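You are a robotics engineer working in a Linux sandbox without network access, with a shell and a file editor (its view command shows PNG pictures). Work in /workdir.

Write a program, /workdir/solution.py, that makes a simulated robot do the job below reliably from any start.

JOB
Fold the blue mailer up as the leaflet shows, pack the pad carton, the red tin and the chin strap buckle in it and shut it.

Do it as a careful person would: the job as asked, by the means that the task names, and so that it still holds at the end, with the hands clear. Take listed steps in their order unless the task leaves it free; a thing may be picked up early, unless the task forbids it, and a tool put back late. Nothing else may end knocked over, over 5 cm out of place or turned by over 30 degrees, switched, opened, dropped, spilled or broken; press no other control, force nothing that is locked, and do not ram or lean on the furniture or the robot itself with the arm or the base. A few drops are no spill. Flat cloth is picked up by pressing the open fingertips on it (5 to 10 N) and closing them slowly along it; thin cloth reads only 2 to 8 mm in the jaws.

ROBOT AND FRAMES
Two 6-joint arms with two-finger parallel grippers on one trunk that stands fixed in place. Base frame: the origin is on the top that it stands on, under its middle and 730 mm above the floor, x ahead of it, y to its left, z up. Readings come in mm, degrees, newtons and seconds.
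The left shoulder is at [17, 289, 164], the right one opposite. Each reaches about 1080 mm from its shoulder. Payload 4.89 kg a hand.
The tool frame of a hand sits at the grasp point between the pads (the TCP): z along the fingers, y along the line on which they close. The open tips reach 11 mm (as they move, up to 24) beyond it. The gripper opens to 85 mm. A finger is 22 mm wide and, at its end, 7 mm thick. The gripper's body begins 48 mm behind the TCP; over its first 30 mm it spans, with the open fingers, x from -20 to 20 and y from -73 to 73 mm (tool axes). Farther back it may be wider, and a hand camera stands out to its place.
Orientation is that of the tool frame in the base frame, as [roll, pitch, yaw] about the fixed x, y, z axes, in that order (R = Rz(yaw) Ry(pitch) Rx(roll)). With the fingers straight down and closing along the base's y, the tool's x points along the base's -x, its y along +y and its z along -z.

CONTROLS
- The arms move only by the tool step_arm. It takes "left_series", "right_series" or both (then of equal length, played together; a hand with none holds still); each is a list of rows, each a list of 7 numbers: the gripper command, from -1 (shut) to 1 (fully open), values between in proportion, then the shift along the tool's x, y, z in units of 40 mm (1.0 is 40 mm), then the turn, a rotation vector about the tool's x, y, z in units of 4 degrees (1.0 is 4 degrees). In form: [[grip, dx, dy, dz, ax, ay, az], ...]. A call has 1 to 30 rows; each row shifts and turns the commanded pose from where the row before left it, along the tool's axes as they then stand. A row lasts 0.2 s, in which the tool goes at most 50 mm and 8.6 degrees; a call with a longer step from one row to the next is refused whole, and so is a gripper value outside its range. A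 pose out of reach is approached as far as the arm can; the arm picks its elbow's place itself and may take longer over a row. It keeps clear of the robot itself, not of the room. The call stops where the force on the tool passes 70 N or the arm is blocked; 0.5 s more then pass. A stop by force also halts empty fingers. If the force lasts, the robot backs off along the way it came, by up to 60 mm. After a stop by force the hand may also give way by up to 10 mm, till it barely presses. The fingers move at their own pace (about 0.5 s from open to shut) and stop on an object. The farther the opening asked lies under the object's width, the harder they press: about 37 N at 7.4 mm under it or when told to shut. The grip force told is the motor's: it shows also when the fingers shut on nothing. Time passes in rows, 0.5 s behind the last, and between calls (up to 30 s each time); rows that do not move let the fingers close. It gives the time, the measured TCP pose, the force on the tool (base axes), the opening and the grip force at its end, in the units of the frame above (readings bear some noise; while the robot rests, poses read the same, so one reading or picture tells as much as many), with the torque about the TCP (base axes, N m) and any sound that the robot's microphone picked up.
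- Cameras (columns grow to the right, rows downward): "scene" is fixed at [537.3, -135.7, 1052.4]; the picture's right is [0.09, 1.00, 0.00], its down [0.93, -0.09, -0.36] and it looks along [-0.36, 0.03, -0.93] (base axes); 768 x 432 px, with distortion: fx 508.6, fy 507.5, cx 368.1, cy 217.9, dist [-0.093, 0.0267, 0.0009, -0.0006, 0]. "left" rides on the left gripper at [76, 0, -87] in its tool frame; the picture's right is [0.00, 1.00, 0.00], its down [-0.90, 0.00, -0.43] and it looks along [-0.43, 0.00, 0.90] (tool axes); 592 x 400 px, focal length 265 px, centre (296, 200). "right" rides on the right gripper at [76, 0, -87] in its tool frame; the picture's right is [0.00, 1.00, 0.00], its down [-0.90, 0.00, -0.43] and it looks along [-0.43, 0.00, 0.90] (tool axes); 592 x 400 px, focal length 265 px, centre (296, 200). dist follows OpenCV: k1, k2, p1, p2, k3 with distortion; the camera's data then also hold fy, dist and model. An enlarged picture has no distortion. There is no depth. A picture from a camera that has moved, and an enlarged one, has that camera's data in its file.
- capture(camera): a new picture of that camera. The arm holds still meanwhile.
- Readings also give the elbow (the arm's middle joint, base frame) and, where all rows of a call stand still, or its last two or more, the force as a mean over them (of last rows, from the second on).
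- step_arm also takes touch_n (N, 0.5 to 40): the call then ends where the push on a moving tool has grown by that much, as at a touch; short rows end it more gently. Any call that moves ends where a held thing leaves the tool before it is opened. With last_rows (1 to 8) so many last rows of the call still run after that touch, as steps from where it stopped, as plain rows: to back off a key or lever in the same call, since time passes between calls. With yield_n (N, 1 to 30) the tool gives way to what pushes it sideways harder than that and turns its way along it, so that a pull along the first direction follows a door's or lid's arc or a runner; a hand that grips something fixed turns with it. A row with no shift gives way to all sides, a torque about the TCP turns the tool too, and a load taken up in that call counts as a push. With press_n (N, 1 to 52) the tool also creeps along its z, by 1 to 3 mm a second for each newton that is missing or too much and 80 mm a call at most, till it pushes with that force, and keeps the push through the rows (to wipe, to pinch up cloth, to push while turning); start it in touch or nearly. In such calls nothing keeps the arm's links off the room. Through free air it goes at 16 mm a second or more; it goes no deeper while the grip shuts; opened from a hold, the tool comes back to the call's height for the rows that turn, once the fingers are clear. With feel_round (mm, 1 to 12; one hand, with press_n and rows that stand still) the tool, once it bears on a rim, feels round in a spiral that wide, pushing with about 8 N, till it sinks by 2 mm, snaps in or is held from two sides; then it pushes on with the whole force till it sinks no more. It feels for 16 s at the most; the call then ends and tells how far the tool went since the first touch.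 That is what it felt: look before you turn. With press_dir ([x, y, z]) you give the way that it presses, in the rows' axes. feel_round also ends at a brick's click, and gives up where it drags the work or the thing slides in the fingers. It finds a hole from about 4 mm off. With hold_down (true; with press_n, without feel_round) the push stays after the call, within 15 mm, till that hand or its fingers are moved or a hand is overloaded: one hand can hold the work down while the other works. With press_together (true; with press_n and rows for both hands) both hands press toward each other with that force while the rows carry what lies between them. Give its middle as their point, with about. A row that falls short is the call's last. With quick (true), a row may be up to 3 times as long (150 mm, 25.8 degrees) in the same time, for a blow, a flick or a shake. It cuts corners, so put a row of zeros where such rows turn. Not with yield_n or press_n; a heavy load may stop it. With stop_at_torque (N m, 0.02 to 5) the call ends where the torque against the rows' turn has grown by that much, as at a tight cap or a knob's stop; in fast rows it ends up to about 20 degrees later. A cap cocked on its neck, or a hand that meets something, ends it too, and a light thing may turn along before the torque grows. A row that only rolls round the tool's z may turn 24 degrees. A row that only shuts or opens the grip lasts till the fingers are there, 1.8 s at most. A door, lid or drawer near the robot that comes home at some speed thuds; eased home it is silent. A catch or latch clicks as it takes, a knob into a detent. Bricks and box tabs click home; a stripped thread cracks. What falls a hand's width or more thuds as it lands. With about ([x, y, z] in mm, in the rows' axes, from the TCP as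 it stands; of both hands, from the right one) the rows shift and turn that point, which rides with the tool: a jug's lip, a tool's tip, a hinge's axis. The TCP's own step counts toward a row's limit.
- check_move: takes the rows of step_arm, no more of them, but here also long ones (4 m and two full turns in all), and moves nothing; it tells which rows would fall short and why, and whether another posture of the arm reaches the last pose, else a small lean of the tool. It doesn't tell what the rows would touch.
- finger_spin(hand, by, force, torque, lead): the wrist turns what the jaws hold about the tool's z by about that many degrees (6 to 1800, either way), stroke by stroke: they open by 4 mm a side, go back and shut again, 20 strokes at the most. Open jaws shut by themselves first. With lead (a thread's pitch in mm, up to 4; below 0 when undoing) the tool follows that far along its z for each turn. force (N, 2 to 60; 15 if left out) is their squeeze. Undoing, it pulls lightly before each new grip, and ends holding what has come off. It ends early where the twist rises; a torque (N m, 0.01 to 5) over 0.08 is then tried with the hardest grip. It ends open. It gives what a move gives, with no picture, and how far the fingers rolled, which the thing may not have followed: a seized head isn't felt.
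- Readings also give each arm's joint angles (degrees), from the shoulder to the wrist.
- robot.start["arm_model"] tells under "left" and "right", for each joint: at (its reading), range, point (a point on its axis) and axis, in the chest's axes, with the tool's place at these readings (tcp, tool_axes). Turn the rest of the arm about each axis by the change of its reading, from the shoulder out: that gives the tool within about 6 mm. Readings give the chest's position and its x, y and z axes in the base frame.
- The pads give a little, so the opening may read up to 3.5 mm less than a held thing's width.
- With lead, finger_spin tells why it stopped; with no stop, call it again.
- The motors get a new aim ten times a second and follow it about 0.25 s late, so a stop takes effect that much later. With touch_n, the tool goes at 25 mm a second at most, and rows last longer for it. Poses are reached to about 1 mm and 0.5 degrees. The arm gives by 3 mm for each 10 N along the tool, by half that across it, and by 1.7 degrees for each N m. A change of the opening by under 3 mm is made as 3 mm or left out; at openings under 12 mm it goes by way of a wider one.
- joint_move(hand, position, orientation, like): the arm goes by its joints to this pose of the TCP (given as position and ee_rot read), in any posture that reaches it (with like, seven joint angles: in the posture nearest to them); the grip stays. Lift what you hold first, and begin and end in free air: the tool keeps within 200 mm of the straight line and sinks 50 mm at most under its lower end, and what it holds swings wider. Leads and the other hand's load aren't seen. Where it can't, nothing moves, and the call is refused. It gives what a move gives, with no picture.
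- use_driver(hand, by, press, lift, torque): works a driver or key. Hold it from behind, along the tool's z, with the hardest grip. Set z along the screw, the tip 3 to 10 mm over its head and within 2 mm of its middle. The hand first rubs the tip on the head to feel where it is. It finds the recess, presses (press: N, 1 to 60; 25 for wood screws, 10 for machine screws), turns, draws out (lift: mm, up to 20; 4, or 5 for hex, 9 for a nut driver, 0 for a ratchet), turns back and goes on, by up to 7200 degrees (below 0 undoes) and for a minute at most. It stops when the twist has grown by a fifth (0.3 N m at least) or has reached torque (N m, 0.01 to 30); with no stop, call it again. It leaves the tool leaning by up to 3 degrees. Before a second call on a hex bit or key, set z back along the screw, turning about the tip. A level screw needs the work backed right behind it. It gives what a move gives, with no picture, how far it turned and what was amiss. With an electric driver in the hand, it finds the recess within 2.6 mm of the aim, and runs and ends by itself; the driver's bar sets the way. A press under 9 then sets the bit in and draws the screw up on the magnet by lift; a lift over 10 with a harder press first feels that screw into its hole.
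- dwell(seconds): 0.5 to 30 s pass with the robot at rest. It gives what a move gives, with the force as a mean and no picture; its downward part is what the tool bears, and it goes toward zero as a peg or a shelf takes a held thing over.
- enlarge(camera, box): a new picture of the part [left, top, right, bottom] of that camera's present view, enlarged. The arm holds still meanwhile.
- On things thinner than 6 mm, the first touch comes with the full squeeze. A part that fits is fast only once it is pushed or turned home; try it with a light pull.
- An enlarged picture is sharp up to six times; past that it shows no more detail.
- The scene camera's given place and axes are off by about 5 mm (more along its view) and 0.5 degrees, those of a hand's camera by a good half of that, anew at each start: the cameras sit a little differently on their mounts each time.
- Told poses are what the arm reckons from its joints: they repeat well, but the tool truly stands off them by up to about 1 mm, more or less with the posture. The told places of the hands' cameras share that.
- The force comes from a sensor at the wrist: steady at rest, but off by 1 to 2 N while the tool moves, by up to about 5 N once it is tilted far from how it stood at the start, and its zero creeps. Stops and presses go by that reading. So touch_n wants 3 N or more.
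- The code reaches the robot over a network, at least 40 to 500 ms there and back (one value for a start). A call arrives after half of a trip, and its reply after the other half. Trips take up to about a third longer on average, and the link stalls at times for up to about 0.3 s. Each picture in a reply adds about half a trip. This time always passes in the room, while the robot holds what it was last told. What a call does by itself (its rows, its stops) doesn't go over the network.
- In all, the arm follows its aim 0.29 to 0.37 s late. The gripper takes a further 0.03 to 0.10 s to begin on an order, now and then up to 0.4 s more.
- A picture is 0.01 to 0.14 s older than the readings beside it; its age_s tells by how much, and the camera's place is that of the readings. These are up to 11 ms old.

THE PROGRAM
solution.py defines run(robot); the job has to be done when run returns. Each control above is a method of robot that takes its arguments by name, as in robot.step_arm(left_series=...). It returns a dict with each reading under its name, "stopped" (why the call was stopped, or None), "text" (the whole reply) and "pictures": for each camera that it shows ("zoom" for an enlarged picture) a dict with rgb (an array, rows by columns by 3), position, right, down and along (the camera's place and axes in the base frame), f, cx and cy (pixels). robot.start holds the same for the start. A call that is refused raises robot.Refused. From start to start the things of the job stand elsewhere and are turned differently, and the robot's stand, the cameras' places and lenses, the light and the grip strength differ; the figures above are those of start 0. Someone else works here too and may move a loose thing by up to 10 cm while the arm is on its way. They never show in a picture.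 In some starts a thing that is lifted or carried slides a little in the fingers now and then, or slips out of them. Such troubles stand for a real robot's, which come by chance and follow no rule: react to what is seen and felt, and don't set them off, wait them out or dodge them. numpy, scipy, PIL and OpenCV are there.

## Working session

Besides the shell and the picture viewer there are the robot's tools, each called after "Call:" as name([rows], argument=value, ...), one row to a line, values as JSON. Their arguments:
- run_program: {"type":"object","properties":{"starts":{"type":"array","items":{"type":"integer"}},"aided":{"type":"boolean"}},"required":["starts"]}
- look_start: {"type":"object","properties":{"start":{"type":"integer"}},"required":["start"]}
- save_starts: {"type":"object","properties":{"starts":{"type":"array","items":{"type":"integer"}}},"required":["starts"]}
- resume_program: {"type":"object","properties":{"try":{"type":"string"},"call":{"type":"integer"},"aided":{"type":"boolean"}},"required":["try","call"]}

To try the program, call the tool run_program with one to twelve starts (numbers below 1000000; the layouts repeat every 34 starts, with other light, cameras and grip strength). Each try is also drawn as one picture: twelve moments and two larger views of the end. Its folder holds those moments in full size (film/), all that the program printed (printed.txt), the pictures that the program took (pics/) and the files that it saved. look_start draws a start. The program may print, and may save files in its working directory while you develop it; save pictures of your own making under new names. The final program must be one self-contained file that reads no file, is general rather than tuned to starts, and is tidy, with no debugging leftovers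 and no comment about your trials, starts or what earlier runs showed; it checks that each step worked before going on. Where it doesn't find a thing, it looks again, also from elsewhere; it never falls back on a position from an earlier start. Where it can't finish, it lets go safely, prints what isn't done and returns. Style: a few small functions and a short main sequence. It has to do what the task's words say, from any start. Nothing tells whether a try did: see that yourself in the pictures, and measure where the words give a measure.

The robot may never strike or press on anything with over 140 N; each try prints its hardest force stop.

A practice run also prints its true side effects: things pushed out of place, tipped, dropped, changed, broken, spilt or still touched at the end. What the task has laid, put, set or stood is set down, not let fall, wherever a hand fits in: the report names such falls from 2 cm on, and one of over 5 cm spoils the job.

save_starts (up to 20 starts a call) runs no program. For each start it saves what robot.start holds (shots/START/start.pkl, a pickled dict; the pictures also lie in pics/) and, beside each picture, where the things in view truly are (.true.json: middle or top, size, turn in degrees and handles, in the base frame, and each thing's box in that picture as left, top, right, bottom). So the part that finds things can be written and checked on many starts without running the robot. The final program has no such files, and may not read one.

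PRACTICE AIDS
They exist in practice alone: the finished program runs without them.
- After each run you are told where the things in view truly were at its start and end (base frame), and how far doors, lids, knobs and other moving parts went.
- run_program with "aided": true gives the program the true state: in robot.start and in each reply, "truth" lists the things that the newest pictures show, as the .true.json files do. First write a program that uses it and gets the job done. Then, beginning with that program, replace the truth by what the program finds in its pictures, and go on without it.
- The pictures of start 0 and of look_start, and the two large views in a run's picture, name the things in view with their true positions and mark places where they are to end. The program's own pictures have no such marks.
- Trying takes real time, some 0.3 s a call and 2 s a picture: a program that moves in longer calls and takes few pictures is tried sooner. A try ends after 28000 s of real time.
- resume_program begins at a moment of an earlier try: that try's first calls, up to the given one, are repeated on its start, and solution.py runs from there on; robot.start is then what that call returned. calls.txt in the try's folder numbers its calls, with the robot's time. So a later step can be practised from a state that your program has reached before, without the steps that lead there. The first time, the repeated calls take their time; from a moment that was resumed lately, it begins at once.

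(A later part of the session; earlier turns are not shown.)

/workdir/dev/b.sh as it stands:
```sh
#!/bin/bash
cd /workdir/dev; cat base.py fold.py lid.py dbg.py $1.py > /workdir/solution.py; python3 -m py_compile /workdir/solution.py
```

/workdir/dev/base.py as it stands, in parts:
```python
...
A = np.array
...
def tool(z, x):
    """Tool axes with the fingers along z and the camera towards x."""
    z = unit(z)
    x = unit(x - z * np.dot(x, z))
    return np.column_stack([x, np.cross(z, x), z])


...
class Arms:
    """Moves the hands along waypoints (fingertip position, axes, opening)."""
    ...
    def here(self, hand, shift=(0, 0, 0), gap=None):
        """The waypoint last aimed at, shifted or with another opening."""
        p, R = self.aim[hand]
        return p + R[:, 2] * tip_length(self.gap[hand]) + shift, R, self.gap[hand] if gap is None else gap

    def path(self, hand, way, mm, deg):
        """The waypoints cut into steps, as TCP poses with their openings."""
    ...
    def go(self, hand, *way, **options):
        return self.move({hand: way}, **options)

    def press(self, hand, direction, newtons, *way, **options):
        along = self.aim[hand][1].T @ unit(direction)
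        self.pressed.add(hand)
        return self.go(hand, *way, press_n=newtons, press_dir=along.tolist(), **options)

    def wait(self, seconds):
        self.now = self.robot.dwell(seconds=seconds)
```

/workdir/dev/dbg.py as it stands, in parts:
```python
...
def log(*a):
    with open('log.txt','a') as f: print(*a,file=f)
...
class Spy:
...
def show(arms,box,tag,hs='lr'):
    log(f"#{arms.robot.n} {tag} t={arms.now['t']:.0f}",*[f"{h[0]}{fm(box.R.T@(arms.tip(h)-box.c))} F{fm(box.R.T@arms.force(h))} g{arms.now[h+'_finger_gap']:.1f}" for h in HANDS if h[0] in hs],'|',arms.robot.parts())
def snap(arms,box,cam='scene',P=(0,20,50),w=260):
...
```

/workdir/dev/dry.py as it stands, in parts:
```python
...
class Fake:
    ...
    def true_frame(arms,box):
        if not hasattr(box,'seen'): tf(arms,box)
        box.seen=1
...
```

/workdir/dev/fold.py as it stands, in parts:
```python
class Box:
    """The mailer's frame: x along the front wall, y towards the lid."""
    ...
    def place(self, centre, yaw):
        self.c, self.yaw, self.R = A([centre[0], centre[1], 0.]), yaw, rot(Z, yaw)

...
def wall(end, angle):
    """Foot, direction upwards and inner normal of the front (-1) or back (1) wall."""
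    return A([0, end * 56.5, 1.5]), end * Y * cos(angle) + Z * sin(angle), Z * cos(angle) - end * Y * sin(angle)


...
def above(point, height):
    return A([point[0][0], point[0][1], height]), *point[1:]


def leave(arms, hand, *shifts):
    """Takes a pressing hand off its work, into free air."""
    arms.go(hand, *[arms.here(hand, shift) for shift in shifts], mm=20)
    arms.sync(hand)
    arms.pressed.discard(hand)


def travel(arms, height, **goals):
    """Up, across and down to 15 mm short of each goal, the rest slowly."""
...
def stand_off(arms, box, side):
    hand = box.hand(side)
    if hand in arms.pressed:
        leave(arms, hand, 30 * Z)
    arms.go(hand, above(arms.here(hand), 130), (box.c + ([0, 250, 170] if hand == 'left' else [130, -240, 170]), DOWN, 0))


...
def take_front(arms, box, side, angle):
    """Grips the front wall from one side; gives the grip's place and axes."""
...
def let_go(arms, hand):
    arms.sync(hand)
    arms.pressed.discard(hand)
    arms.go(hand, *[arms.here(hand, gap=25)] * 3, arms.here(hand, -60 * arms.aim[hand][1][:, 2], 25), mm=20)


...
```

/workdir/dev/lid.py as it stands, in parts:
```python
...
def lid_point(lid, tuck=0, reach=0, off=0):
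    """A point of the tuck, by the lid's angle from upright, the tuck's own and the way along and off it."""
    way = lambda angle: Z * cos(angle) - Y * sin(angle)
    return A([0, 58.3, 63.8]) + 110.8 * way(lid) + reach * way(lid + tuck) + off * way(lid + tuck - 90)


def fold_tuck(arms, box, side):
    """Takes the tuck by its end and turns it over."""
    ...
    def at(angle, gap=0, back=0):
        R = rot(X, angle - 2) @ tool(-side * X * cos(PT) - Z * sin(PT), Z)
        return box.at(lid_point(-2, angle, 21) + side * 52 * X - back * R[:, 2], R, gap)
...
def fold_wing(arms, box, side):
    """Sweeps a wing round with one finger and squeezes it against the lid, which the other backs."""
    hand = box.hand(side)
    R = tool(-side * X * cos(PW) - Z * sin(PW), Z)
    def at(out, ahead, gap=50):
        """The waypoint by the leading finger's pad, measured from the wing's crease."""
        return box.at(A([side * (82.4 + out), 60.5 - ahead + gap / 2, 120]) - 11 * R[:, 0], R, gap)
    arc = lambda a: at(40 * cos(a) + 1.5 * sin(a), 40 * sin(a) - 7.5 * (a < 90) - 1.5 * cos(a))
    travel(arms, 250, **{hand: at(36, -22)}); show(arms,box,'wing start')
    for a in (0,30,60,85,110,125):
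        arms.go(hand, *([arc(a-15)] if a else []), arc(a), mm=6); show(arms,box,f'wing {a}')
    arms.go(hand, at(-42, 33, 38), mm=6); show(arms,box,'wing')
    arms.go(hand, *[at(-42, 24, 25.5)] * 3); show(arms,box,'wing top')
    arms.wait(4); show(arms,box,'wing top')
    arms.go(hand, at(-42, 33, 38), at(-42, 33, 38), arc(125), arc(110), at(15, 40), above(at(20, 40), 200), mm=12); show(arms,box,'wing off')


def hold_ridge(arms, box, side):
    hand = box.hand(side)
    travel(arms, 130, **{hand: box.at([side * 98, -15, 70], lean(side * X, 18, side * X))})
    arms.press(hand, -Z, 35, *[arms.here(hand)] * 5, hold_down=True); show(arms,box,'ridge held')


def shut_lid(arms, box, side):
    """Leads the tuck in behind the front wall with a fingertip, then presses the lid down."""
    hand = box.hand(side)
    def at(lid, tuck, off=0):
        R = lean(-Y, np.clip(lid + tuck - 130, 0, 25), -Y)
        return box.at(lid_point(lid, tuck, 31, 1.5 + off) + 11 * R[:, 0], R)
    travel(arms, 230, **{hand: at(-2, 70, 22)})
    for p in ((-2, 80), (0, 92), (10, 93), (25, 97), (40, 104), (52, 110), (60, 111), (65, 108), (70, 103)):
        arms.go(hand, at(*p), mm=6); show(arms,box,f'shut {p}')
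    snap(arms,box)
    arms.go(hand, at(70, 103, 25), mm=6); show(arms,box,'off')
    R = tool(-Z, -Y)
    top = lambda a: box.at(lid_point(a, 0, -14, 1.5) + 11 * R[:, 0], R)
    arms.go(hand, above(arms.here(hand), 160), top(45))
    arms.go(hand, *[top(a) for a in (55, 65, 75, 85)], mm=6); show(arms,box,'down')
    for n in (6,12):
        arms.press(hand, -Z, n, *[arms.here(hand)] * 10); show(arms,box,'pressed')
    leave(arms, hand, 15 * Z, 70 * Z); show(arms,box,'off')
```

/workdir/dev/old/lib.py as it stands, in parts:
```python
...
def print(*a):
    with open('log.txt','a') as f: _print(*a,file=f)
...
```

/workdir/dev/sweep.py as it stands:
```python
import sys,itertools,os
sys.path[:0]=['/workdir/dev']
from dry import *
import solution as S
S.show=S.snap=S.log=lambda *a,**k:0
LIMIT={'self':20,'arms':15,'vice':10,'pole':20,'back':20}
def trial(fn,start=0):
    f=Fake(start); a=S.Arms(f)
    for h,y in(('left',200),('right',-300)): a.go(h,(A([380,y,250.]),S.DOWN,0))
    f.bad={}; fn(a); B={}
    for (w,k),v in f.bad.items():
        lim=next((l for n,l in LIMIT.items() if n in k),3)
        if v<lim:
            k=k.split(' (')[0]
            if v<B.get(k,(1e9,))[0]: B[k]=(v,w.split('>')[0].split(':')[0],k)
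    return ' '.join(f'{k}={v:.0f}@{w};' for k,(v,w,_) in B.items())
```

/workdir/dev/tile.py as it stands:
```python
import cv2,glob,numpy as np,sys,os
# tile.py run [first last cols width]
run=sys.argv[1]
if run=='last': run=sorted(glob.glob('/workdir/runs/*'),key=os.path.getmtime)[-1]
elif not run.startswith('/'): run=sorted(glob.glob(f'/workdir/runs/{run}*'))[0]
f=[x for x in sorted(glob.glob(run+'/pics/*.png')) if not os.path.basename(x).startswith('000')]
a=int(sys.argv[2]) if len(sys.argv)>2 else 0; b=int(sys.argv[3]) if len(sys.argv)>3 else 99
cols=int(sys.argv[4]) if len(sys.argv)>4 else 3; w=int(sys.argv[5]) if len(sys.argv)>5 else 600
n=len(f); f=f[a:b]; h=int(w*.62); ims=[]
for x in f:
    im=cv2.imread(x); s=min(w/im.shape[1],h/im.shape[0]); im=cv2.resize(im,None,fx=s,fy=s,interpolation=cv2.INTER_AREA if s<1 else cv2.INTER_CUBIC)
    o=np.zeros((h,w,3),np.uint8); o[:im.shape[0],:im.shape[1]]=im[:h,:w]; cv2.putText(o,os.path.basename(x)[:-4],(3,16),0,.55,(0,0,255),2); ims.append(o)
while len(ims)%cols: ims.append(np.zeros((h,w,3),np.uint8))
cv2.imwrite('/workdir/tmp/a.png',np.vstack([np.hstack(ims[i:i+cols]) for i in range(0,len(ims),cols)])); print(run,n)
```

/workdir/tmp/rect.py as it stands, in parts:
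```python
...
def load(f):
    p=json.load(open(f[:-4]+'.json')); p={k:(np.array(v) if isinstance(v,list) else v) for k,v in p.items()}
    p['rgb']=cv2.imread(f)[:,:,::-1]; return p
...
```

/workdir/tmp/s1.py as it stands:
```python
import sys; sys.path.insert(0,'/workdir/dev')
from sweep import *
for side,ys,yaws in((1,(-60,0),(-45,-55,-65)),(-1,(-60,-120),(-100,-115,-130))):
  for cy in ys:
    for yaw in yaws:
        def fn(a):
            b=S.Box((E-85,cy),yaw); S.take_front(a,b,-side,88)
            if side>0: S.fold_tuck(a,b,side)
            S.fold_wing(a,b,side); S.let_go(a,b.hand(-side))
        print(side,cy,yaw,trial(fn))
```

```bash
cd /workdir && cat >> dev/lid.py <<'E'


def turn_box(arms, box, hand, grip, centre, yaw):
    way = []
    start = box.c[:2], box.yaw
    for t in np.linspace(0, 1, 2 + int(abs(yaw - box.yaw) / 15)):
        box.place(start[0] + t * (centre - start[0]), start[1] + t * (yaw - start[1]))
        way.append(box.at(*grip))
    arms.go(hand, *way, mm=20, deg=5)
    arms.press(hand, -Z, 8, *[arms.here(hand)] * 5, hold_down=True); show(arms,box,'turned')
E
sed -i 's/return box.at(lid_point(lid, tuck, 31, 1.5 + off) + 11 \* R\[:, 0\], R)/return box.at(lid_point(lid, tuck, 31, 1.5 + off) + 11 * R[:, 0] + side * 25 * X, R)/; s/top = lambda a: box.at(lid_point(a, 0, -14, 1.5) + 11 \* R\[:, 0\], R)/top = lambda a: box.at(lid_point(a, 0, -14, 1.5) + 11 * R[:, 0] + side * 25 * X, R)/' dev/lid.py
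cat > dev/e7.py <<'E'
def run(robot):
    robot=Spy(robot); arms=Arms(robot); box=Box((270,-65),-72)
    arms.gap={'left':0,'right':0}
    stand_off(arms,box,1)
    let_go(arms,'left'); true_frame(arms,box)
    C=A([260,-60])
    g=take_front(arms,box,-1,88.5); turn_box(arms,box,'left',g,C,-58)
    fold_tuck(arms,box,1)
    fold_wing(arms,box,1)
    let_go(arms,'left'); stand_off(arms,box,-1); true_frame(arms,box)
    g=take_front(arms,box,1,88.5); turn_box(arms,box,'right',g,C,-128)
    fold_wing(arms,box,-1)
    stand_off(arms,box,-1)
    leave(arms,'right',0*Z); turn_box(arms,box,'right',g,C,-90)
    let_go(arms,'right'); stand_off(arms,box,1); snap(arms,box); true_frame(arms,box)
    hold_ridge(arms,box,-1)
    shut_lid(arms,box,1)
    stand_off(arms,box,-1); stand_off(arms,box,1); arms.wait(5)
    snap(arms,box)
E
dev/b.sh e7; NOTF=1 python3 dev/dry.py 0
```

```text
start 0 t 180 calls 81
   right self (2, 1) 30 run:541>turn_box:479
   right back 46 run:545>stand_off:218
```

Call:
resume_program(try="038_start0", call=168, aided=true)

```text
start 0: the program ran to its end; ended at 564 s after 82 calls; force stops 0; side effects: none; picture: runs/039_start0/film.png
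truly, at the start (base frame, mm): blue mailer middle [175.0, -87.0, 2.0], turned 60.0 degrees; pad carton middle [214.0, -429.0, 9.0], turned 128.0 degrees; blue mailer inside top [171.0, -85.0, 3.0], turned 60.0 degrees; red tin middle [255.0, 253.0, 9.0], turned 139.0 degrees; chin strap buckle middle [161.0, 295.0, 8.0], turned -29.0 degrees; vice screw bar middle [380.0, 428.0, 216.0], turned to -0.0 degrees (shut 0.0, open 200.0); blue mailer right inner wall middle [272.0, 81.0, 2.0], turned to 0.0 degrees (shut 90.0, open 0.0); blue mailer right front ear middle [307.0, -31.0, 2.0], turned to -0.0 degrees (shut 90.0, open 0.0); blue mailer right wall top middle [255.0, 51.0, 2.0], turned to 0.0 degrees (shut 90.0, open 0.0); vice jaw middle [380.0, 502.0, 240.0], slid to -0.0 (shut 0.0, open 80.0); blue mailer right outer wall middle [237.0, 21.0, 2.0], turned to -0.0 degrees (shut 90.0, open 0.0)
truly, at the end (base frame, mm): blue mailer middle [260.0, -64.0, 2.0], turned -89.0 degrees; red tin middle [255.0, 253.0, 9.0], turned 139.0 degrees; blue mailer left lid wing middle [286.0, 20.0, 117.0], turned to 86.9 degrees (shut 90.0, open 0.0); blue mailer right lid wing middle [289.0, -148.0, 118.0], turned to 84.0 degrees (shut 90.0, open 0.0); blue mailer left wall top middle [258.0, 26.0, 64.0], turned to 92.5 degrees (shut 90.0, open 0.0); blue mailer left outer wall middle [258.0, 29.0, 33.0], turned to 89.6 degrees (shut 90.0, open 0.0); blue mailer left inner wall middle [258.0, 22.0, 33.0], turned to 86.9 degrees (shut 90.0, open 0.0); blue mailer left front ear middle [227.0, 25.0, 32.0], turned to 89.5 degrees (shut 90.0, open 0.0); blue mailer right wall top middle [262.0, -154.0, 65.0], turned to 87.6 degrees (shut 90.0, open 0.0); blue mailer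 right outer wall middle [262.0, -158.0, 33.0], turned to 89.6 degrees (shut 90.0, open 0.0); blue mailer tuck flap middle [279.0, -64.0, 182.0], turned to 67.0 degrees (shut 90.0, open 0.0); blue mailer right inner wall middle [261.0, -151.0, 34.0], turned to 91.8 degrees (shut 90.0, open 0.0); blue mailer lid middle [311.0, -63.0, 119.0], turned to 4.8 degrees (shut 90.0, open 0.0); vice screw bar middle [380.0, 428.0, 216.0], turned to -0.0 degrees (shut 0.0, open 200.0); blue mailer right front ear middle [230.0, -155.0, 32.0], turned to 89.5 degrees (shut 90.0, open 0.0); blue mailer back wall middle [316.0, -63.0, 33.0], turned to 90.4 degrees (shut 90.0, open 0.0)
truly, parts that move: vice screw bar turns from 0 (shut) to 200 (open) degrees: -0 at the start, -0 to -0 on the way, -0 at the end; blue mailer right inner wall turns from 90 (shut) to 0 (open) degrees: 0 at the start, 0 to 111.1 on the way, 91.8 at the end; blue mailer right front ear turns from 90 (shut) to 0 (open) degrees: -0 at the start, -0 to 89.6 on the way, 89.5 at the end; blue mailer right wall top turns from 90 (shut) to 0 (open) degrees: 0 at the start, 0 to 88.9 on the way, 87.6 at the end; vice jaw slides from 0 (shut) to 80 (open) mm: -0 at the start, -0 to -0 on the way, -0 at the end; blue mailer right outer wall turns from 90 (shut) to 0 (open) degrees: -0 at the start, -0 to 90 on the way, 89.6 at the end; blue mailer front wall turns from 90 (shut) to 0 (open) degrees: 86.3 at the start, 86.3 to 91.2 on the way, 89.8 at the end; blue mailer left front ear turns from 90 (shut) to 0 (open) degrees: 89.5 at the start, 89.5 to 90 on the way, 89.5 at the end
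```

```bash
cd /workdir && cat > dev/p.sh <<'E'
#!/bin/bash
d=${2:-$(ls -dt /workdir/runs/*/ | head -1)}; cat $(find $d -name log.txt) | sed -E 's/ (l|r)[ITOW]=-?1\b//g; s/ tilt 0//; s/ g0\.0//g; s/\.0( |\])/\1/g; s/ (l|r)(BE|FE|O)=(89|90)//g; s/ (l|r)(I|T)=(8[6-9]|9[0-4])//g' | cut -c1-${1:-220}; basename $d; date
E
dev/p.sh 260
```

```text
#6 gripped t=394 l[-27.2 -57.2 35] F[-1.5 -0.9 0.5] g2.7 r[267.9 50.3 170.7] F[0.6 -0.2 -0.9] | M[269 -66 2] -72 tilt 1 B=89 F=89 lid=-1
#8 turned t=398 l[-27.8 -57.6 34.8] F[-2.4 -0.5 5.5] g2.7 r[282 -11.5 170.8] F[0.2 -0.1 -0.8] | M[259 -60 2] -59 B=89 F=89 lid=-1
#12 tuck gripped t=406 l[-27.5 -57.7 34.7] F[-3.5 -0.5 8.4] g2.7 r[52 62.8 194.7] F[-2.6 3 -4.1] g2.7 | M[260 -60 2] -59 B=89 F=89 lid=-3 tuck flap=1
#13 tuck top t=412 l[-26.6 -56.7 34.6] F[-1.6 0.9 8.6] g3.3 r[52.1 42.5 164.9] F[-5.4 3.6 1.2] g2.7 | M[261 -60 2] -58 B=89 F=88 lid=1 tuck flap=118
#15 tuck back t=419 l[-26.6 -56.9 34.4] F[0.1 0.3 4.7] g3.3 r[51.9 42.2 181.8] F[-3.1 4.2 -4.6] g2.7 | M[261 -60 2] -58 B=89 F=88 tuck flap=69
#16 tuck off t=422 l[-27.2 -57.2 34.2] F[2.4 -0.7 8.3] g2.7 r[156.3 9.8 194.4] F[-3.5 4.2 -4.8] g24.9 | M[260 -60 2] -58 B=89 F=89
#18 wing start t=427 l[-27.5 -57.1 33.9] F[1.3 -0.4 7.8] g2.7 r[124.1 107.6 110.7] F[-1.7 3.7 -4.2] g50.1 | M[260 -60 2] -58 B=89 F=89
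#19 wing 0 t=429 l[-27.6 -57.2 33.8] F[-4.1 -1.3 11.9] g2.7 r[128.3 94.8 110.2] F[-1.7 3.5 -2.8] g50.1 | M[260 -60 2] -58 tilt 1 B=89 F=89
#20 wing 30 t=430 l[-27.4 -57.4 33.8] F[-4.4 -1.4 11.4] g2.7 r[124.2 75.1 110] F[0.1 4.7 -3.8] g49.5 | M[260 -60 4] -59 tilt 2 B=91 F=90 lid=4 rW=12
#21 wing 60 t=432 l[-27.5 -57.6 33.8] F[-2.2 -1.6 6.1] g3.3 r[110.3 59.8 109.9] F[0 4.9 -3.7] g49.5 | M[260 -60 5] -59 tilt 3 B=91 F=91 lid=6 rW=33
#22 wing 85 t=433 l[-27.8 -57.2 33.9] F[-3 -2.3 6.3] g2.7 r[94.9 53.9 110.4] F[3 4.4 -4] g50.1 | M[260 -59 5] -58 tilt 3 B=91 F=91 lid=4 rW=68
#23 wing 110 t=435 l[-27.9 -57.1 33.3] F[-1.9 -1.3 9.4] g3.3 r[77.1 47.2 109.9] F[2.3 3.1 -4.3] g50.7 | M[260 -59 4] -58 tilt 3 F=91 lid=3 rW=113
#24 wing 125 t=436 l[-27.9 -57.1 33.3] F[-4.9 -0.9 8.5] g3.3 r[66.9 51.7 110.4] F[0.6 2 -3.2] g50.1 | M[260 -59 3] -58 tilt 2 F=90 rW=128 tuck flap=67
#25 wing t=438 l[-27.7 -57 33.3] F[-4.2 -0.7 11.7] g3.3 r[46.8 46.7 109.6] F[0.2 2.4 -3.1] g38.1 | M[260 -59 2] -58 F=89 lid=-1 rW=144 tuck flap=67
#26 wing top t=439 l[-27.6 -56.9 33.2] F[-4.3 -0.8 8.3] g3.3 r[46.7 49.2 109.5] F[-1.3 1.7 -2.6] g25.2 | M[260 -59 2] -58 F=89 lid=-2 rW=150 tuck flap=67
#27 wing top t=444 l[-27.5 -57 33.1] F[-3.7 -1.1 7.6] g3.3 r[46.7 49.3 109.5] F[-0.3 2.1 -2.9] g25.2 | M[260 -59 2] -58 F=89 lid=-2 rW=150 tuck flap=67
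#28 wing off t=448 l[-27.3 -57.1 33.1] F[-3.7 -1.4 7.3] g2.7 r[108.2 45.6 200] F[-1.5 2.2 -3.4] g50.4 | M[260 -59 2] -58 B=89 F=89 lid=-1 rW=87 tuck flap=67
#34 gripped t=463 l[-210.9 130.9 168.5] F[-0.6 -0.3 0.1] r[27.2 -57.5 35.3] F[-0.3 1.4 -1.2] g2.7 | M[260 -59 2] -58 tilt 1 B=89 F=89 rW=87
#36 turned t=470 l[-196 -154.1 168.5] F[0.2 -0.9 -0.3] r[27.8 -57.8 34.9] F[-2.7 -0.2 2.5] g2.7 | M[259 -61 2] -128 tilt 1 B=89 F=89 rW=87
#38 wing start t=475 l[-123.8 108.2 110.2] F[1 1.4 0.6] g50.1 r[27.9 -57.8 34.2] F[-5.1 0.1 5.3] g2.7 | M[259 -61 2] -128 tilt 1 B=89 F=89 rW=87
#39 wing 0 t=477 l[-128.1 94.6 110.1] F[1.2 1.9 -0.2] g50.1 r[28 -57.1 34.1] F[-3.2 -0.2 3.2] g2.7 | M[259 -61 2] -128 tilt 1 B=89 F=89 rW=87
#40 wing 30 t=478 l[-123.9 74.7 110.3] F[1.4 4.1 0.6] g50.1 r[28.8 -57.6 34] F[-3 -1 -0.2] g3.3 | M[258 -61 4] -128 tilt 2 B=91 F=91 lW=11 rW=87
#41 wing 60 t=480 l[-110 59.8 110.3] F[-1.8 4.3 -0.2] g50.1 r[28.5 -57.6 33.8] F[6.5 -1.7 13.2] g3.3 | M[258 -61 4] -128 tilt 3 B=91 F=91 lW=32 rW=87
#42 wing 85 t=481 l[-94.4 54.1 109.9] F[-3 2.6 0.9] g50.1 r[29 -57.8 33.6] F[-0.6 -1.1 2.6] g2.7 | M[257 -62 4] -128 tilt 2 F=91 lW=64 lid=4 rW=87
#43 wing 110 t=483 l[-76.7 47.6 109.7] F[-2.8 2 -0.1] g50.4 r[28.9 -58.2 33.4] F[7.7 -1.3 16.6] g3.3 | M[258 -63 4] -128 tilt 2 F=91 lW=108 lid=3 rW=87
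#44 wing 125 t=484 l[-67.1 52 110.3] F[-1.1 1.6 0.1] g50.1 r[28.5 -58 33.2] F[-2 -1.3 2.2] g3.3 | M[258 -63 3] -129 tilt 1 F=90 lW=124 tuck flap=67
#45 wing t=487 l[-46.4 46.8 109.4] F[-0.9 1.3 -0.4] g38.4 r[28.4 -58.1 32.9] F[-2.4 1.4 0.5] g3.3 | M[258 -62 2] -128 F=89 lW=142 lid=-2 tuck flap=67
#46 wing top t=488 l[-46.4 49.6 109.9] F[0.3 0.5 -0.2] g25.5 r[28.1 -57.2 32.7] F[1.6 0.7 8.4] g3.3 | M[258 -62 2] -128 F=89 lW=149 lid=-3 tuck flap=67
#47 wing top t=493 l[-46.4 49.6 110] F[-0.2 0.3 0.1] g25.5 r[28.8 -57.8 31.8] F[0.9 1 8.6] g3.3 | M[257 -63 2] -128 F=89 lW=149 lid=-3 tuck flap=67
#48 wing off t=496 l[-107.5 45.9 199.4] F[0.9 1.3 -0.8] g50.4 r[29.1 -57.7 31.3] F[-3.6 0.4 1.7] g2.7 | M[257 -63 2] -128 B=89 F=89 lW=87 rW=87 tuck flap=67
#52 turned t=505 l[-249.9 0.8 170.7] F[-0.1 -1.2 -0.5] r[26.7 -57.2 30.8] F[0.3 -1 8.5] g2.7 | M[260 -62 2] -90 B=89 F=89 lid=-1 rW=87
#56 snap M[260 -62 2] -90 lW=87 lid=-1 rW=87 tuck flap=67
#59 ridge held t=519 l[-96.8 -14.4 63.1] F[-3.5 -9.7 35.8] r[237.9 129.2 168.7] F[0.5 -0.1 -0.4] | M[260 -62 2] -90 B=89 F=89 lW=87 lid=-1 rW=87 tuck flap=67
#62 shut (-2, 80) t=524 l[-96.7 -14 63.1] F[-3.3 -8.8 35] r[25 21.7 182.5] F[-0.3 0.5 0.7] | M[260 -62 2] -90 B=89 F=89 lW=87 lid=1 rW=87 tuck flap=81
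#63 shut (0, 92) t=526 l[-96.7 -13.9 63.1] F[-3.5 -7.1 35] r[24.6 16.8 175.7] F[1.5 0.3 1.5] | M[260 -62 2] -90 B=89 F=89 lW=87 lid=3 rW=87 tuck flap=87
#64 shut (10, 93) t=527 l[-96.7 -13.8 63.1] F[-2.9 -6.5 34.4] r[24.8 -2 168.2] F[1 1.1 1.8] | M[260 -62 2] -90 B=91 F=89 lW=87 lid=11 rW=87 tuck flap=90
#65 shut (25, 97) t=529 l[-96.6 -13.8 63.1] F[-3.1 -6.2 34.3] r[24.4 -26.2 149.2] F[0.9 0.5 0.6] | M[260 -62 2] -90 B=91 F=89 lW=87 lid=16 rW=87 tuck flap=102
#66 shut (40, 104) t=531 l[-96.6 -13.6 63.1] F[-3.4 -5.7 34.3] r[24.4 -41.9 121.8] F[0.5 0.3 -0.4] | M[260 -62 2] -90 F=89 lW=87 lid=4 rW=87 tuck flap=68
#67 shut (52, 110) t=533 l[-96.6 -13.6 63.1] F[-3.3 -5.4 34.9] r[24.8 -49.1 98.5] F[0.7 -0.5 -0.4] | M[260 -62 2] -90 F=89 lW=87 lid=4 rW=87 tuck flap=68
#68 shut (60, 111) t=534 l[-96.5 -13.5 63.1] F[-2.7 -5.4 34.4] r[23.9 -52.9 84] F[-0.2 1 -0.3] | M[260 -62 2] -90 F=89 lW=87 lid=4 rW=87 tuck flap=68
#69 shut (65, 108) t=535 l[-96.5 -13.5 63.1] F[-3.1 -5.2 34.6] r[23.9 -56.9 75.4] F[-0.2 0.4 -0.5] | M[260 -62 2] -90 F=89 lW=87 lid=4 rW=87
#70 shut (70, 103) t=536 l[-96.5 -13.4 63.1] F[-2.9 -5 34.1] r[24.4 -60.3 66] F[-1 0.4 -0.5] | M[260 -62 2] -90 F=89 lW=87 lid=4 rW=87
#71 snap M[260 -62 2] -90 F=89 lW=87 lid=4 rW=87
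#72 off t=538 l[-96.5 -13.3 63.1] F[-2.6 -4.7 34] r[24.4 -84.7 69.4] F[-0.7 0.4 0] | M[260 -62 2] -90 B=91 F=89 lW=87 lid=4
#74 down t=544 l[-96.3 -13 63] F[-2.7 -4 34.4] r[24 -48.3 73.5] F[-0.5 -0.1 0.5] | M[261 -62 2] -90 F=89 lW=87 lid=4 rW=87
#75 pressed t=546 l[-96.3 -12.9 62.9] F[-3 -4.1 33.9] r[24.3 -48 64.2] F[2.2 -1.6 4.9] | M[261 -62 2] -90 F=89 lW=87 lid=5 rW=87
#76 pressed t=549 l[-96.4 -12.8 62.9] F[-2.6 -4.1 34] r[24.2 -47.5 64.1] F[3.8 1.2 10.1] | M[261 -62 2] -90 F=90 lW=87 lid=5 rW=87
#77 off t=551 l[-96.3 -12.7 63] F[-2.3 -3.4 33.4] r[24.3 -48.3 129.6] F[1.1 0.3 -0.6] | M[261 -62 2] -90 B=90 F=90 lW=87 lid=5 rW=87 tuck flap=68
#82 snap M[260 -64 2] -89 lW=87 lid=5 rW=84 tuck flap=67
039_start0
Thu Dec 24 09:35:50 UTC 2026
```

```bash
cd /workdir && python3 - <<'E'
s=open('dev/lid.py').read()
i=s.index('def shut_lid'); j=s.index('def turn_box')
s=s[:i]+'''def shut_lid(arms, box, side):
    """One finger pushes the lid down while the other leads the tuck in behind the front wall."""
    hand = box.hand(side)
    def at(lid, tuck, behind, clear=0, lift=0):
        rear, front = lid_point(lid, 0, -behind, 1.5), lid_point(lid, tuck, 28, 1.5)
        R = tool(np.cross(X, front - rear), side * X)
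        return box.at((rear + front) / 2 + side * 15 * X - lift * R[:, 2], R, np.linalg.norm(front - rear) + clear)
    travel(arms, 240, **{hand: at(-2, 67, 12, 14, 25)})
    arms.go(hand, at(-2, 67, 12, 14, 3), mm=6); show(arms,box,'over')
    for p in ((5, 70, 12), (15, 72, 14), (30, 80, 18), (42, 92, 22), (52, 106, 26), (58, 114, 28), (64, 112, 26), (69, 107, 23), (73, 101, 20)):
        arms.go(hand, at(*p), mm=6, deg=4); show(arms,box,f'shut {p}')
    snap(arms,box)
    R = tool(-Z, side * X)
    top = lambda a, gap: box.at(lid_point(a, 0, -20, 1.5) + side * 15 * X - gap / 2 * Y, R, gap)
    arms.go(hand, top(73, 50), top(80, 50), top(87, 50), mm=5, deg=4); show(arms,box,'down')
    arms.go(hand, above(top(87, 50), 110)); show(arms,box,'off')
    arms.go(hand, box.at([side * 15, -42, 110], R), box.at([side * 15, -42, 110], R), box.at([side * 15, -42, 76], R), mm=10)
    for n in (6,12):
        arms.press(hand, -Z, n, *[arms.here(hand)] * 10); show(arms,box,'pressed')
    leave(arms, hand, 15 * Z, 70 * Z); show(arms,box,'off')


'''+s[j:]
s=s.replace("at(-42, 24, 25.5)","at(-42, 19, 20.5)")
open('dev/lid.py','w').write(s)
open('dev/e7.py','w').write('''def run(robot):
    robot=Spy(robot); arms=Arms(robot); box=Box((260,-62),-90)
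    arms.gap={'left':0,'right':0}; arms.pressed={'left'}
    shut_lid(arms,box,1)
    stand_off(arms,box,-1); stand_off(arms,box,1); arms.wait(5)
    snap(arms,box)
''')
open('tmp/s1.py','w').write('''import sys; sys.path.insert(0,'/workdir/dev')
from sweep import *
def fn(a):
    b=S.Box((260,-62),-90); S.hold_ridge(a,b,-1); S.shut_lid(a,b,1)
print(trial(fn))
''')
E
dev/b.sh e7; python3 tmp/s1.py
```

```text
right pole=16@shut_lid;
```

Call:
resume_program(try="039_start0", call=227, aided=true)

```text
start 0: the program ran to its end; ended at 569 s after 27 calls; force stops 0; side effects: none; picture: runs/040_start0/film.png
truly, at the start (base frame, mm): blue mailer middle [175.0, -87.0, 2.0], turned 60.0 degrees; pad carton middle [214.0, -429.0, 9.0], turned 128.0 degrees; blue mailer inside top [171.0, -85.0, 3.0], turned 60.0 degrees; red tin middle [255.0, 253.0, 9.0], turned 139.0 degrees; chin strap buckle middle [161.0, 295.0, 8.0], turned -29.0 degrees; vice screw bar middle [380.0, 428.0, 216.0], turned to -0.0 degrees (shut 0.0, open 200.0); blue mailer right inner wall middle [272.0, 81.0, 2.0], turned to 0.0 degrees (shut 90.0, open 0.0); blue mailer right front ear middle [307.0, -31.0, 2.0], turned to -0.0 degrees (shut 90.0, open 0.0); blue mailer right wall top middle [255.0, 51.0, 2.0], turned to 0.0 degrees (shut 90.0, open 0.0); vice jaw middle [380.0, 502.0, 240.0], slid to -0.0 (shut 0.0, open 80.0); blue mailer right outer wall middle [237.0, 21.0, 2.0], turned to -0.0 degrees (shut 90.0, open 0.0)
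truly, at the end (base frame, mm): blue mailer middle [261.0, -63.0, 2.0], turned -90.0 degrees; red tin middle [255.0, 253.0, 9.0], turned 139.0 degrees; blue mailer left wall top middle [261.0, 28.0, 64.0], turned to 92.5 degrees (shut 90.0, open 0.0); blue mailer left outer wall middle [261.0, 31.0, 33.0], turned to 89.6 degrees (shut 90.0, open 0.0); blue mailer left lid wing middle [262.0, 20.0, 39.0], turned to 89.0 degrees (shut 90.0, open 0.0); blue mailer left inner wall middle [261.0, 24.0, 33.0], turned to 86.8 degrees (shut 90.0, open 0.0); blue mailer left front ear middle [229.0, 28.0, 32.0], turned to 89.5 degrees (shut 90.0, open 0.0); blue mailer right wall top middle [260.0, -153.0, 65.0], turned to 87.6 degrees (shut 90.0, open 0.0); blue mailer right back ear middle [291.0, -153.0, 31.0], turned to 89.5 degrees (shut 90.0, open 0.0); blue mailer right outer wall middle [260.0, -156.0, 33.0], turned to 89.6 degrees (shut 90.0, open 0.0); blue mailer right lid wing middle [262.0, -145.0, 39.0], turned to 89.1 degrees (shut 90.0, open 0.0); blue mailer right inner wall middle [260.0, -149.0, 34.0], turned to 91.8 degrees (shut 90.0, open 0.0); vice screw bar middle [380.0, 428.0, 216.0], turned to -0.0 degrees (shut 0.0, open 200.0); blue mailer right front ear middle [229.0, -153.0, 32.0], turned to 89.5 degrees (shut 90.0, open 0.0); blue mailer lid middle [261.0, -63.0, 62.0], turned to 91.5 degrees (shut 90.0, open 0.0); blue mailer back wall middle [317.0, -63.0, 33.0], turned to 90.9 degrees (shut 90.0, open 0.0)
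truly, parts that move: vice screw bar turns from 0 (shut) to 200 (open) degrees: -0 at the start, -0 to -0 on the way, -0 at the end; blue mailer right inner wall turns from 90 (shut) to 0 (open) degrees: 0 at the start, 0 to 91.8 on the way, 91.8 at the end; blue mailer right front ear turns from 90 (shut) to 0 (open) degrees: -0 at the start, -0 to 89.5 on the way, 89.5 at the end; blue mailer right wall top turns from 90 (shut) to 0 (open) degrees: 0 at the start, 0 to 87.9 on the way, 87.6 at the end; vice jaw slides from 0 (shut) to 80 (open) mm: -0 at the start, -0 to -0 on the way, -0 at the end; blue mailer right outer wall turns from 90 (shut) to 0 (open) degrees: -0 at the start, -0 to 89.6 on the way, 89.6 at the end; blue mailer front wall turns from 90 (shut) to 0 (open) degrees: 88.5 at the start, 88.4 to 91.2 on the way, 89.3 at the end; blue mailer right lid wing turns from 90 (shut) to 0 (open) degrees: -1 at the start, -1 to 150 on the way, 89.1 at the end
```

```bash
cd /workdir && dev/p.sh 260; python3 dev/tile.py last 0 99 2 800
```

```text
#3 over t=526 l[-96.5 -14 63.1] F[-3.3 -6.7 34.7] r[15.3 52.4 177.6] F[0.9 0.6 -1.2] g50.7 | M[260 -62 2] -90 B=89 F=89 lW=87 lid=-1 rW=87 tuck flap=67
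#4 shut (5, 70, 12) t=527 l[-96.5 -13.9 63.1] F[-3.1 -6.4 34.7] r[14.8 37.1 173] F[0.5 1.2 -2.1] g35.7 | M[260 -62 2] -90 B=90 F=89 lW=87 lid=4 rW=87 tuck flap=70
#5 shut (15, 72, 14) t=529 l[-96.6 -13.7 63] F[-3.4 -6 34.8] r[14.9 19.1 166.4] F[0.4 1.4 -1.2] g36 | M[260 -62 2] -90 B=91 F=89 lW=87 lid=11 rW=87 tuck flap=74
#6 shut (30, 80, 18) t=530 l[-96.6 -13.6 63] F[-3.3 -5.6 33.9] r[14.8 -5 149] F[-0.9 1 1.4] g36.3 | M[260 -62 2] -90 B=91 F=89 lW=87 lid=27 rW=87 tuck flap=82
#7 shut (42, 92, 22) t=532 l[-96.6 -13.5 63] F[-3.4 -5.3 34.2] r[14.5 -18.4 130.2] F[0.7 0.3 2.1] g36.3 | M[260 -62 2] -90 B=91 F=89 lW=89 lid=39 rW=88 tuck flap=93
  STOP 8 stopped in row 4 (right hand): the held thing left the tool; the commanded pose is now the measured one
#9 shut (52, 106, 26) t=534 l[-96.6 -13.4 63] F[-3.2 -5.1 34.1] r[14.9 -24.4 112.5] F[-0.8 0.8 1.8] g34.5 | M[260 -62 2] -90 F=89 lW=89 lid=49 rW=88 tuck flap=107
#10 shut (58, 114, 28) t=536 l[-96.6 -13.3 63] F[-3.6 -4.7 34.4] r[14.6 -26.7 103.2] F[-0.7 -3.3 3.8] g33.6 | M[260 -62 2] -90 F=89 lW=89 lid=55 rW=88 tuck flap=112
  STOP 11 stopped in row 2 (right hand): the held thing left the tool; the commanded pose is now the measured one
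#12 shut (64, 112, 26) t=538 l[-96.6 -13.2 63] F[-2.9 -4.7 34] r[14.7 -31.9 94.4] F[-0.4 -2 1.7] g33.9 | M[260 -62 2] -90 F=89 lW=89 lid=61 rW=88 tuck flap=110
#13 shut (69, 107, 23) t=539 l[-96.6 -13.1 62.9] F[-3.1 -4.6 34.5] r[15 -35.7 86.6] F[-0.9 0.1 1] g33.9 | M[261 -62 2] -90 F=89 lW=89 lid=66 rW=88 tuck flap=107
#14 shut (73, 101, 20) t=540 l[-96.7 -13 62.8] F[-3.1 -4.4 33.9] r[15.5 -40.3 81.1] F[-1.2 0.3 3] g33.3 | M[261 -62 2] -90 F=89 lW=89 lid=71 rW=89 tuck flap=103
#16 snap M[261 -62 2] -90 F=89 lW=89 lid=71 rW=89 tuck flap=103
#17 down t=545 l[-96.6 -12.9 62.8] F[-2.8 -4 33.9] r[14.9 -57 70.5] F[0 0.4 1.5] g50.4 | M[261 -62 2] -90 F=89 lW=89 lid=86 tuck flap=94
#18 off t=546 l[-96.6 -12.9 62.8] F[-2.6 -3.9 34] r[15.3 -57.4 109.9] F[-0.2 -0.4 -1.3] g50.4 | M[261 -62 2] -90 F=89 lW=89 lid=86 rW=89 tuck flap=94
#20 pressed t=550 l[-96.6 -12.7 62.8] F[-2.7 -3.7 33.5] r[15.1 -41.7 63.4] F[1 0.3 2.3] | M[261 -62 2] -90 F=89 lW=89 lid=90 rW=89 tuck flap=89
#21 pressed t=553 l[-96.6 -12.7 62.8] F[-2.8 -3 33.4] r[14.9 -41.8 61.3] F[3.2 -2.6 14.5] | M[261 -62 2] -90 F=89 lW=89 lid=92 tuck flap=88
#22 off t=555 l[-96.6 -12.6 62.8] F[-2.3 -3.3 33.9] r[15.4 -42.2 126.7] F[-0.2 -0.6 -1] | M[261 -62 2] -90 B=91 F=89 lW=89 lid=92 tuck flap=88
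#27 snap M[261 -63 2] -90 lW=89 rW=89
040_start0
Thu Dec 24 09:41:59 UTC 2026
/workdir/runs/040_start0 3
```

View /workdir/tmp/a.png

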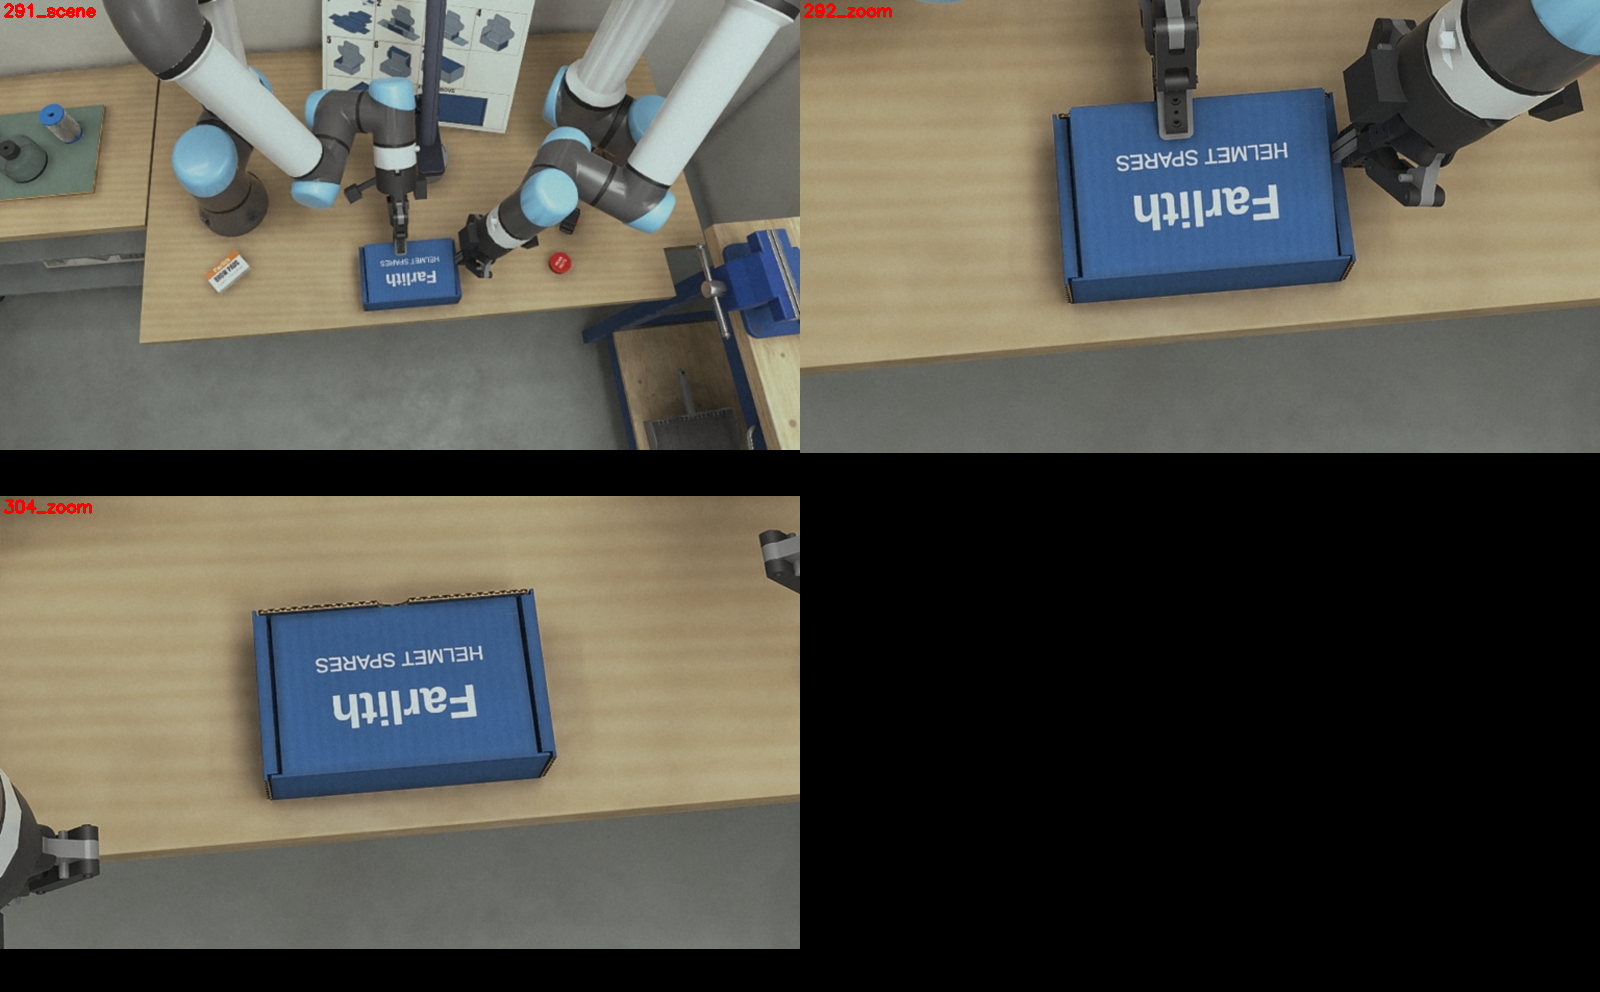

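```bash
cd /workdir && cp dev/fold.py dev/old/fold_040.py && cp dev/lid.py dev/old/lid_040.py && python3 - <<'E'
import json,glob,numpy as np,pickle
for n in range(34):
    T={}
    for f in glob.glob(f'shots/{n}/pics/*.true.json'):
        for t in json.load(open(f))['things']: T[t['name']]=t
    s=pickle.load(open(f'shots/{n}/start.pkl','rb'))
    o=f"{n:2d} M{np.round(T['blue mailer']['centre'][:2])} {T['blue mailer']['yaw']:4.0f} "
    for k,b in(('pad carton',(60,-420)),('red tin',(60,420)),('chin strap buckle',(60,420))):
        if k in T: c=np.array(T[k]['centre'][:2]); o+=f"| {k[:3]} {c[0]:4.0f},{c[1]:4.0f} y{T[k]['yaw']:4.0f} r{np.linalg.norm(c-b):4.0f} "
        else: o+=f'| {k[:3]} ---------------------'
    v=T.get('vice screw bar'); o+=f"| vice {v['centre'] if v else ''} cam {np.round(s['pictures']['scene']['position'])}"
    print(o)
print({k:T[k] for k in('pad carton','red tin','chin strap buckle') if k in T})
print(set(k for k in T if not k.startswith('blue')))
E
```

```text
 0 M[175. -87.]   60 | pad  214,-429 y 128 r 154 | red  255, 253 y 139 r 257 | chi  161, 295 y -29 r 161 | vice [380.0, 428.0, 216.0] cam [ 537. -136. 1052.]
 1 M[194. -33.]   75 | pad   13,-264 y -53 r 163 | red  192, 347 y 174 r 151 | chi  277, 378 y 140 r 221 | vice [380.0, 528.0, 216.0] cam [ 372.  -50. 1147.]
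 2 M[228. -16.]   87 | pad  262,-329 y-100 r 222 | red  214, 319 y   8 r 184 | chi   90, 266 y  80 r 157 | vice [430.0, 478.0, 216.0] cam [ 345.   14. 1085.]
 3 M[253. -30.]   91 | pad   -5,-256 y  95 r 176 | red  170, 230 y -98 r 220 | chi  241, 331 y-136 r 202 | vice [380.0, 528.0, 216.0] cam [ 448.   58. 1133.]
 4 M[232.  57.]   78 | pad   59,-234 y -86 r 186 | red  330, 318 y 106 r 289 | chi  129, 293 y -42 r 145 | vice [430.0, 478.0, 216.0] cam [ 545.   17. 1004.]
 5 M[225.  10.]  103 | pad  142,-269 y 165 r 172 | red   64, 159 y  12 r 261 | chi ---------------------| vice  cam [624. 499. 885.]
 6 M[264.  57.]   92 | pad   83,-261 y  36 r 161 | red  129, 285 y   4 r 152 | chi   63, 272 y -91 r 148 | vice [380.0, 528.0, 216.0] cam [ 322.  -74. 1067.]
 7 M[163. -19.]   77 | pad  116,-305 y 159 r 128 | red  106, 224 y  50 r 201 | chi  332, 166 y  38 r 372 | vice  cam [ 500.   55. 1034.]
 8 M[234. -94.]   53 | pad  316,-286 y  25 r 289 | red  160, 318 y  46 r 143 | chi  163, 222 y-164 r 223 | vice [430.0, 478.0, 216.0] cam [583. 720. 674.]
 9 M[260. -99.]  120 | pad  329,-392 y 114 r 270 | red  286, 184 y  63 r 327 | chi   66, 164 y-171 r 256 | vice  cam [662. 594. 657.]
10 M[255. -20.]  103 | pad  239,-368 y 171 r 186 | red ---------------------| chi  186, 249 y-175 r 212 | vice [430.0, 428.0, 216.0] cam [460. 576. 836.]
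11 M[223. -59.]   55 | pad  171,-344 y 164 r 135 | red  260, 231 y 159 r 275 | chi   26, 236 y -45 r 187 | vice [380.0, 428.0, 216.0] cam [511. 619. 642.]
12 M[210.  54.]  118 | pad  127,-237 y-128 r 195 | red  213, 283 y 141 r 205 | chi   37, 292 y -39 r 130 | vice [380.0, 478.0, 216.0] cam [ 366.   58. 1177.]
13 M[255. -90.]   97 | pad  214,-405 y  38 r 155 | red  219, 290 y 147 r 205 | chi  104, 225 y  38 r 200 | vice [430.0, 478.0, 216.0] cam [750. 551. 594.]
14 M[246.   5.]  107 | pad  108,-284 y 113 r 144 | red   41, 171 y-130 r 250 | chi  230, 281 y 147 r 220 | vice [430.0, 478.0, 216.0] cam [ 357.   34. 1085.]
15 M[ 255. -113.]   84 | pad  294,-417 y -48 r 234 | red  178, 269 y-111 r 192 | chi   58, 200 y 155 r 220 | vice  cam [ 378.  -18. 1138.]
16 M[265. -80.]   99 | pad  193,-385 y -26 r 138 | red  280, 229 y  -5 r 291 | chi   89,  91 y-135 r 330 | vice [430.0, 378.0, 216.0] cam [611. 606. 700.]
17 M[258. -18.]   94 | pad  251,-311 y  13 r 220 | red ---------------------| chi  177, 287 y  32 r 177 | vice  cam [678. 387. 844.]
18 M[242. -80.]   99 | pad  261,-421 y-144 r 201 | red   81,  88 y 111 r 333 | chi  117, 250 y  59 r 179 | vice [380.0, 428.0, 216.0] cam [ 322.  -74. 1108.]
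19 M[235.   5.]   86 | pad  194,-347 y 107 r 153 | red ---------------------| chi  209, 327 y -52 r 176 | vice [430.0, 478.0, 216.0] cam [804. 554. 818.]
20 M[248. -29.]  102 | pad  223,-367 y  79 r 171 | red  248, 305 y 160 r 220 | chi  303, 212 y-124 r 320 | vice [380.0, 528.0, 216.0] cam [ 522.   72. 1098.]
21 M[229. -31.]   70 | pad  251,-427 y -90 r 191 | red  205, 224 y -86 r 244 | chi   92, 267 y-121 r 156 | vice [380.0, 528.0, 216.0] cam [ 330. -138. 1074.]
22 M[198. -20.]  117 | pad  247,-378 y -39 r 192 | red  230, 256 y  10 r 236 | chi  132, 266 y-173 r 170 | vice [380.0, 528.0, 216.0] cam [ 452.  274. 1402.]
23 M[ 224. -164.]   70 | pad  318,-388 y-154 r 260 | red  186, 114 y  -8 r 331 | chi  305, 251 y  45 r 298 | vice [430.0, 428.0, 216.0] cam [664. 582. 620.]
24 M[ 262. -208.]   51 | pad  286,-461 y  51 r 230 | red  290, 193 y -86 r 323 | chi  234,  94 y -95 r 370 | vice  cam [688. 700. 974.]
25 M[261. -16.]  117 | pad  325,-311 y  66 r 287 | red   45, 180 y-107 r 240 | chi  304, 210 y-150 r 322 | vice [430.0, 478.0, 216.0] cam [ 917.  666. 1520.]
26 M[228.  17.]  119 | pad  113,-259 y-159 r 169 | red  191, 293 y 167 r 182 | chi  306, 219 y-142 r 318 | vice  cam [ 482.  293. 1006.]
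27 M[ 246. -157.]   55 | pad  273,-511 y-122 r 232 | red  198, 167 y 121 r 288 | chi  104, 205 y -42 r 219 | vice  cam [ 479.  126. 1011.]
28 M[302.  55.]   84 | pad  176,-262 y 109 r 196 | red  313, 329 y 176 r 269 | chi  124, 272 y 122 r 161 | vice [430.0, 528.0, 216.0] cam [ 480.   -0. 1150.]
29 M[161.  23.]   84 | pad   20,-285 y 103 r 141 | red  179, 269 y  63 r 192 | chi  105, 258 y  74 r 168 | vice [380.0, 528.0, 216.0] cam [ 379.   24. 1078.]
30 M[173.  13.]   98 | pad   11,-234 y -52 r 192 | red  277, 174 y  93 r 328 | chi  227, 290 y -59 r 212 | vice [380.0, 528.0, 216.0] cam [ 400.  188. 1101.]
31 M[ 280. -154.]   71 | pad  280,-492 y -48 r 231 | red  316, 119 y 178 r 395 | chi  149, 129 y-116 r 304 | vice  cam [397. 550. 656.]
32 M[287. -54.]   97 | pad  216,-365 y-136 r 165 | red  156, 158 y  -5 r 279 | chi    2, 209 y-143 r 219 | vice [430.0, 478.0, 216.0] cam [ 406. -168. 1070.]
33 M[207. -77.]  126 | pad  264,-371 y -43 r 210 | red  204, 171 y-177 r 288 | chi  200, 266 y  75 r 208 | vice [430.0, 428.0, 216.0] cam [611. 589. 646.]
{'pad carton': {'name': 'pad carton', 'centre': [264.0, -371.0, 9.0], 'size': [80.0, 48.0, 17.0], 'yaw': -43.0, 'tilt': 0, 'foot_top_z': [0.0, 17.0]}, 'red tin': {'name': 'red tin', 'centre': [204.0, 171.0, 9.0], 'size': [44.0, 44.0, 17.0], 'yaw': -177.0, 'tilt': 0, 'foot_top_z': [0.0, 17.0]}, 'chin strap buckle': {'name': 'chin strap buckle', 'centre': [200.0, 266.0, 8.0], 'size': [67.0, 37.0, 16.0], 'yaw': 75.0, 'tilt': 0, 'foot_top_z': [0.0, 16.0]}}
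{'red tin', 'vice jaw', 'vice screw bar', 'chin strap buckle', 'pad carton'}
```

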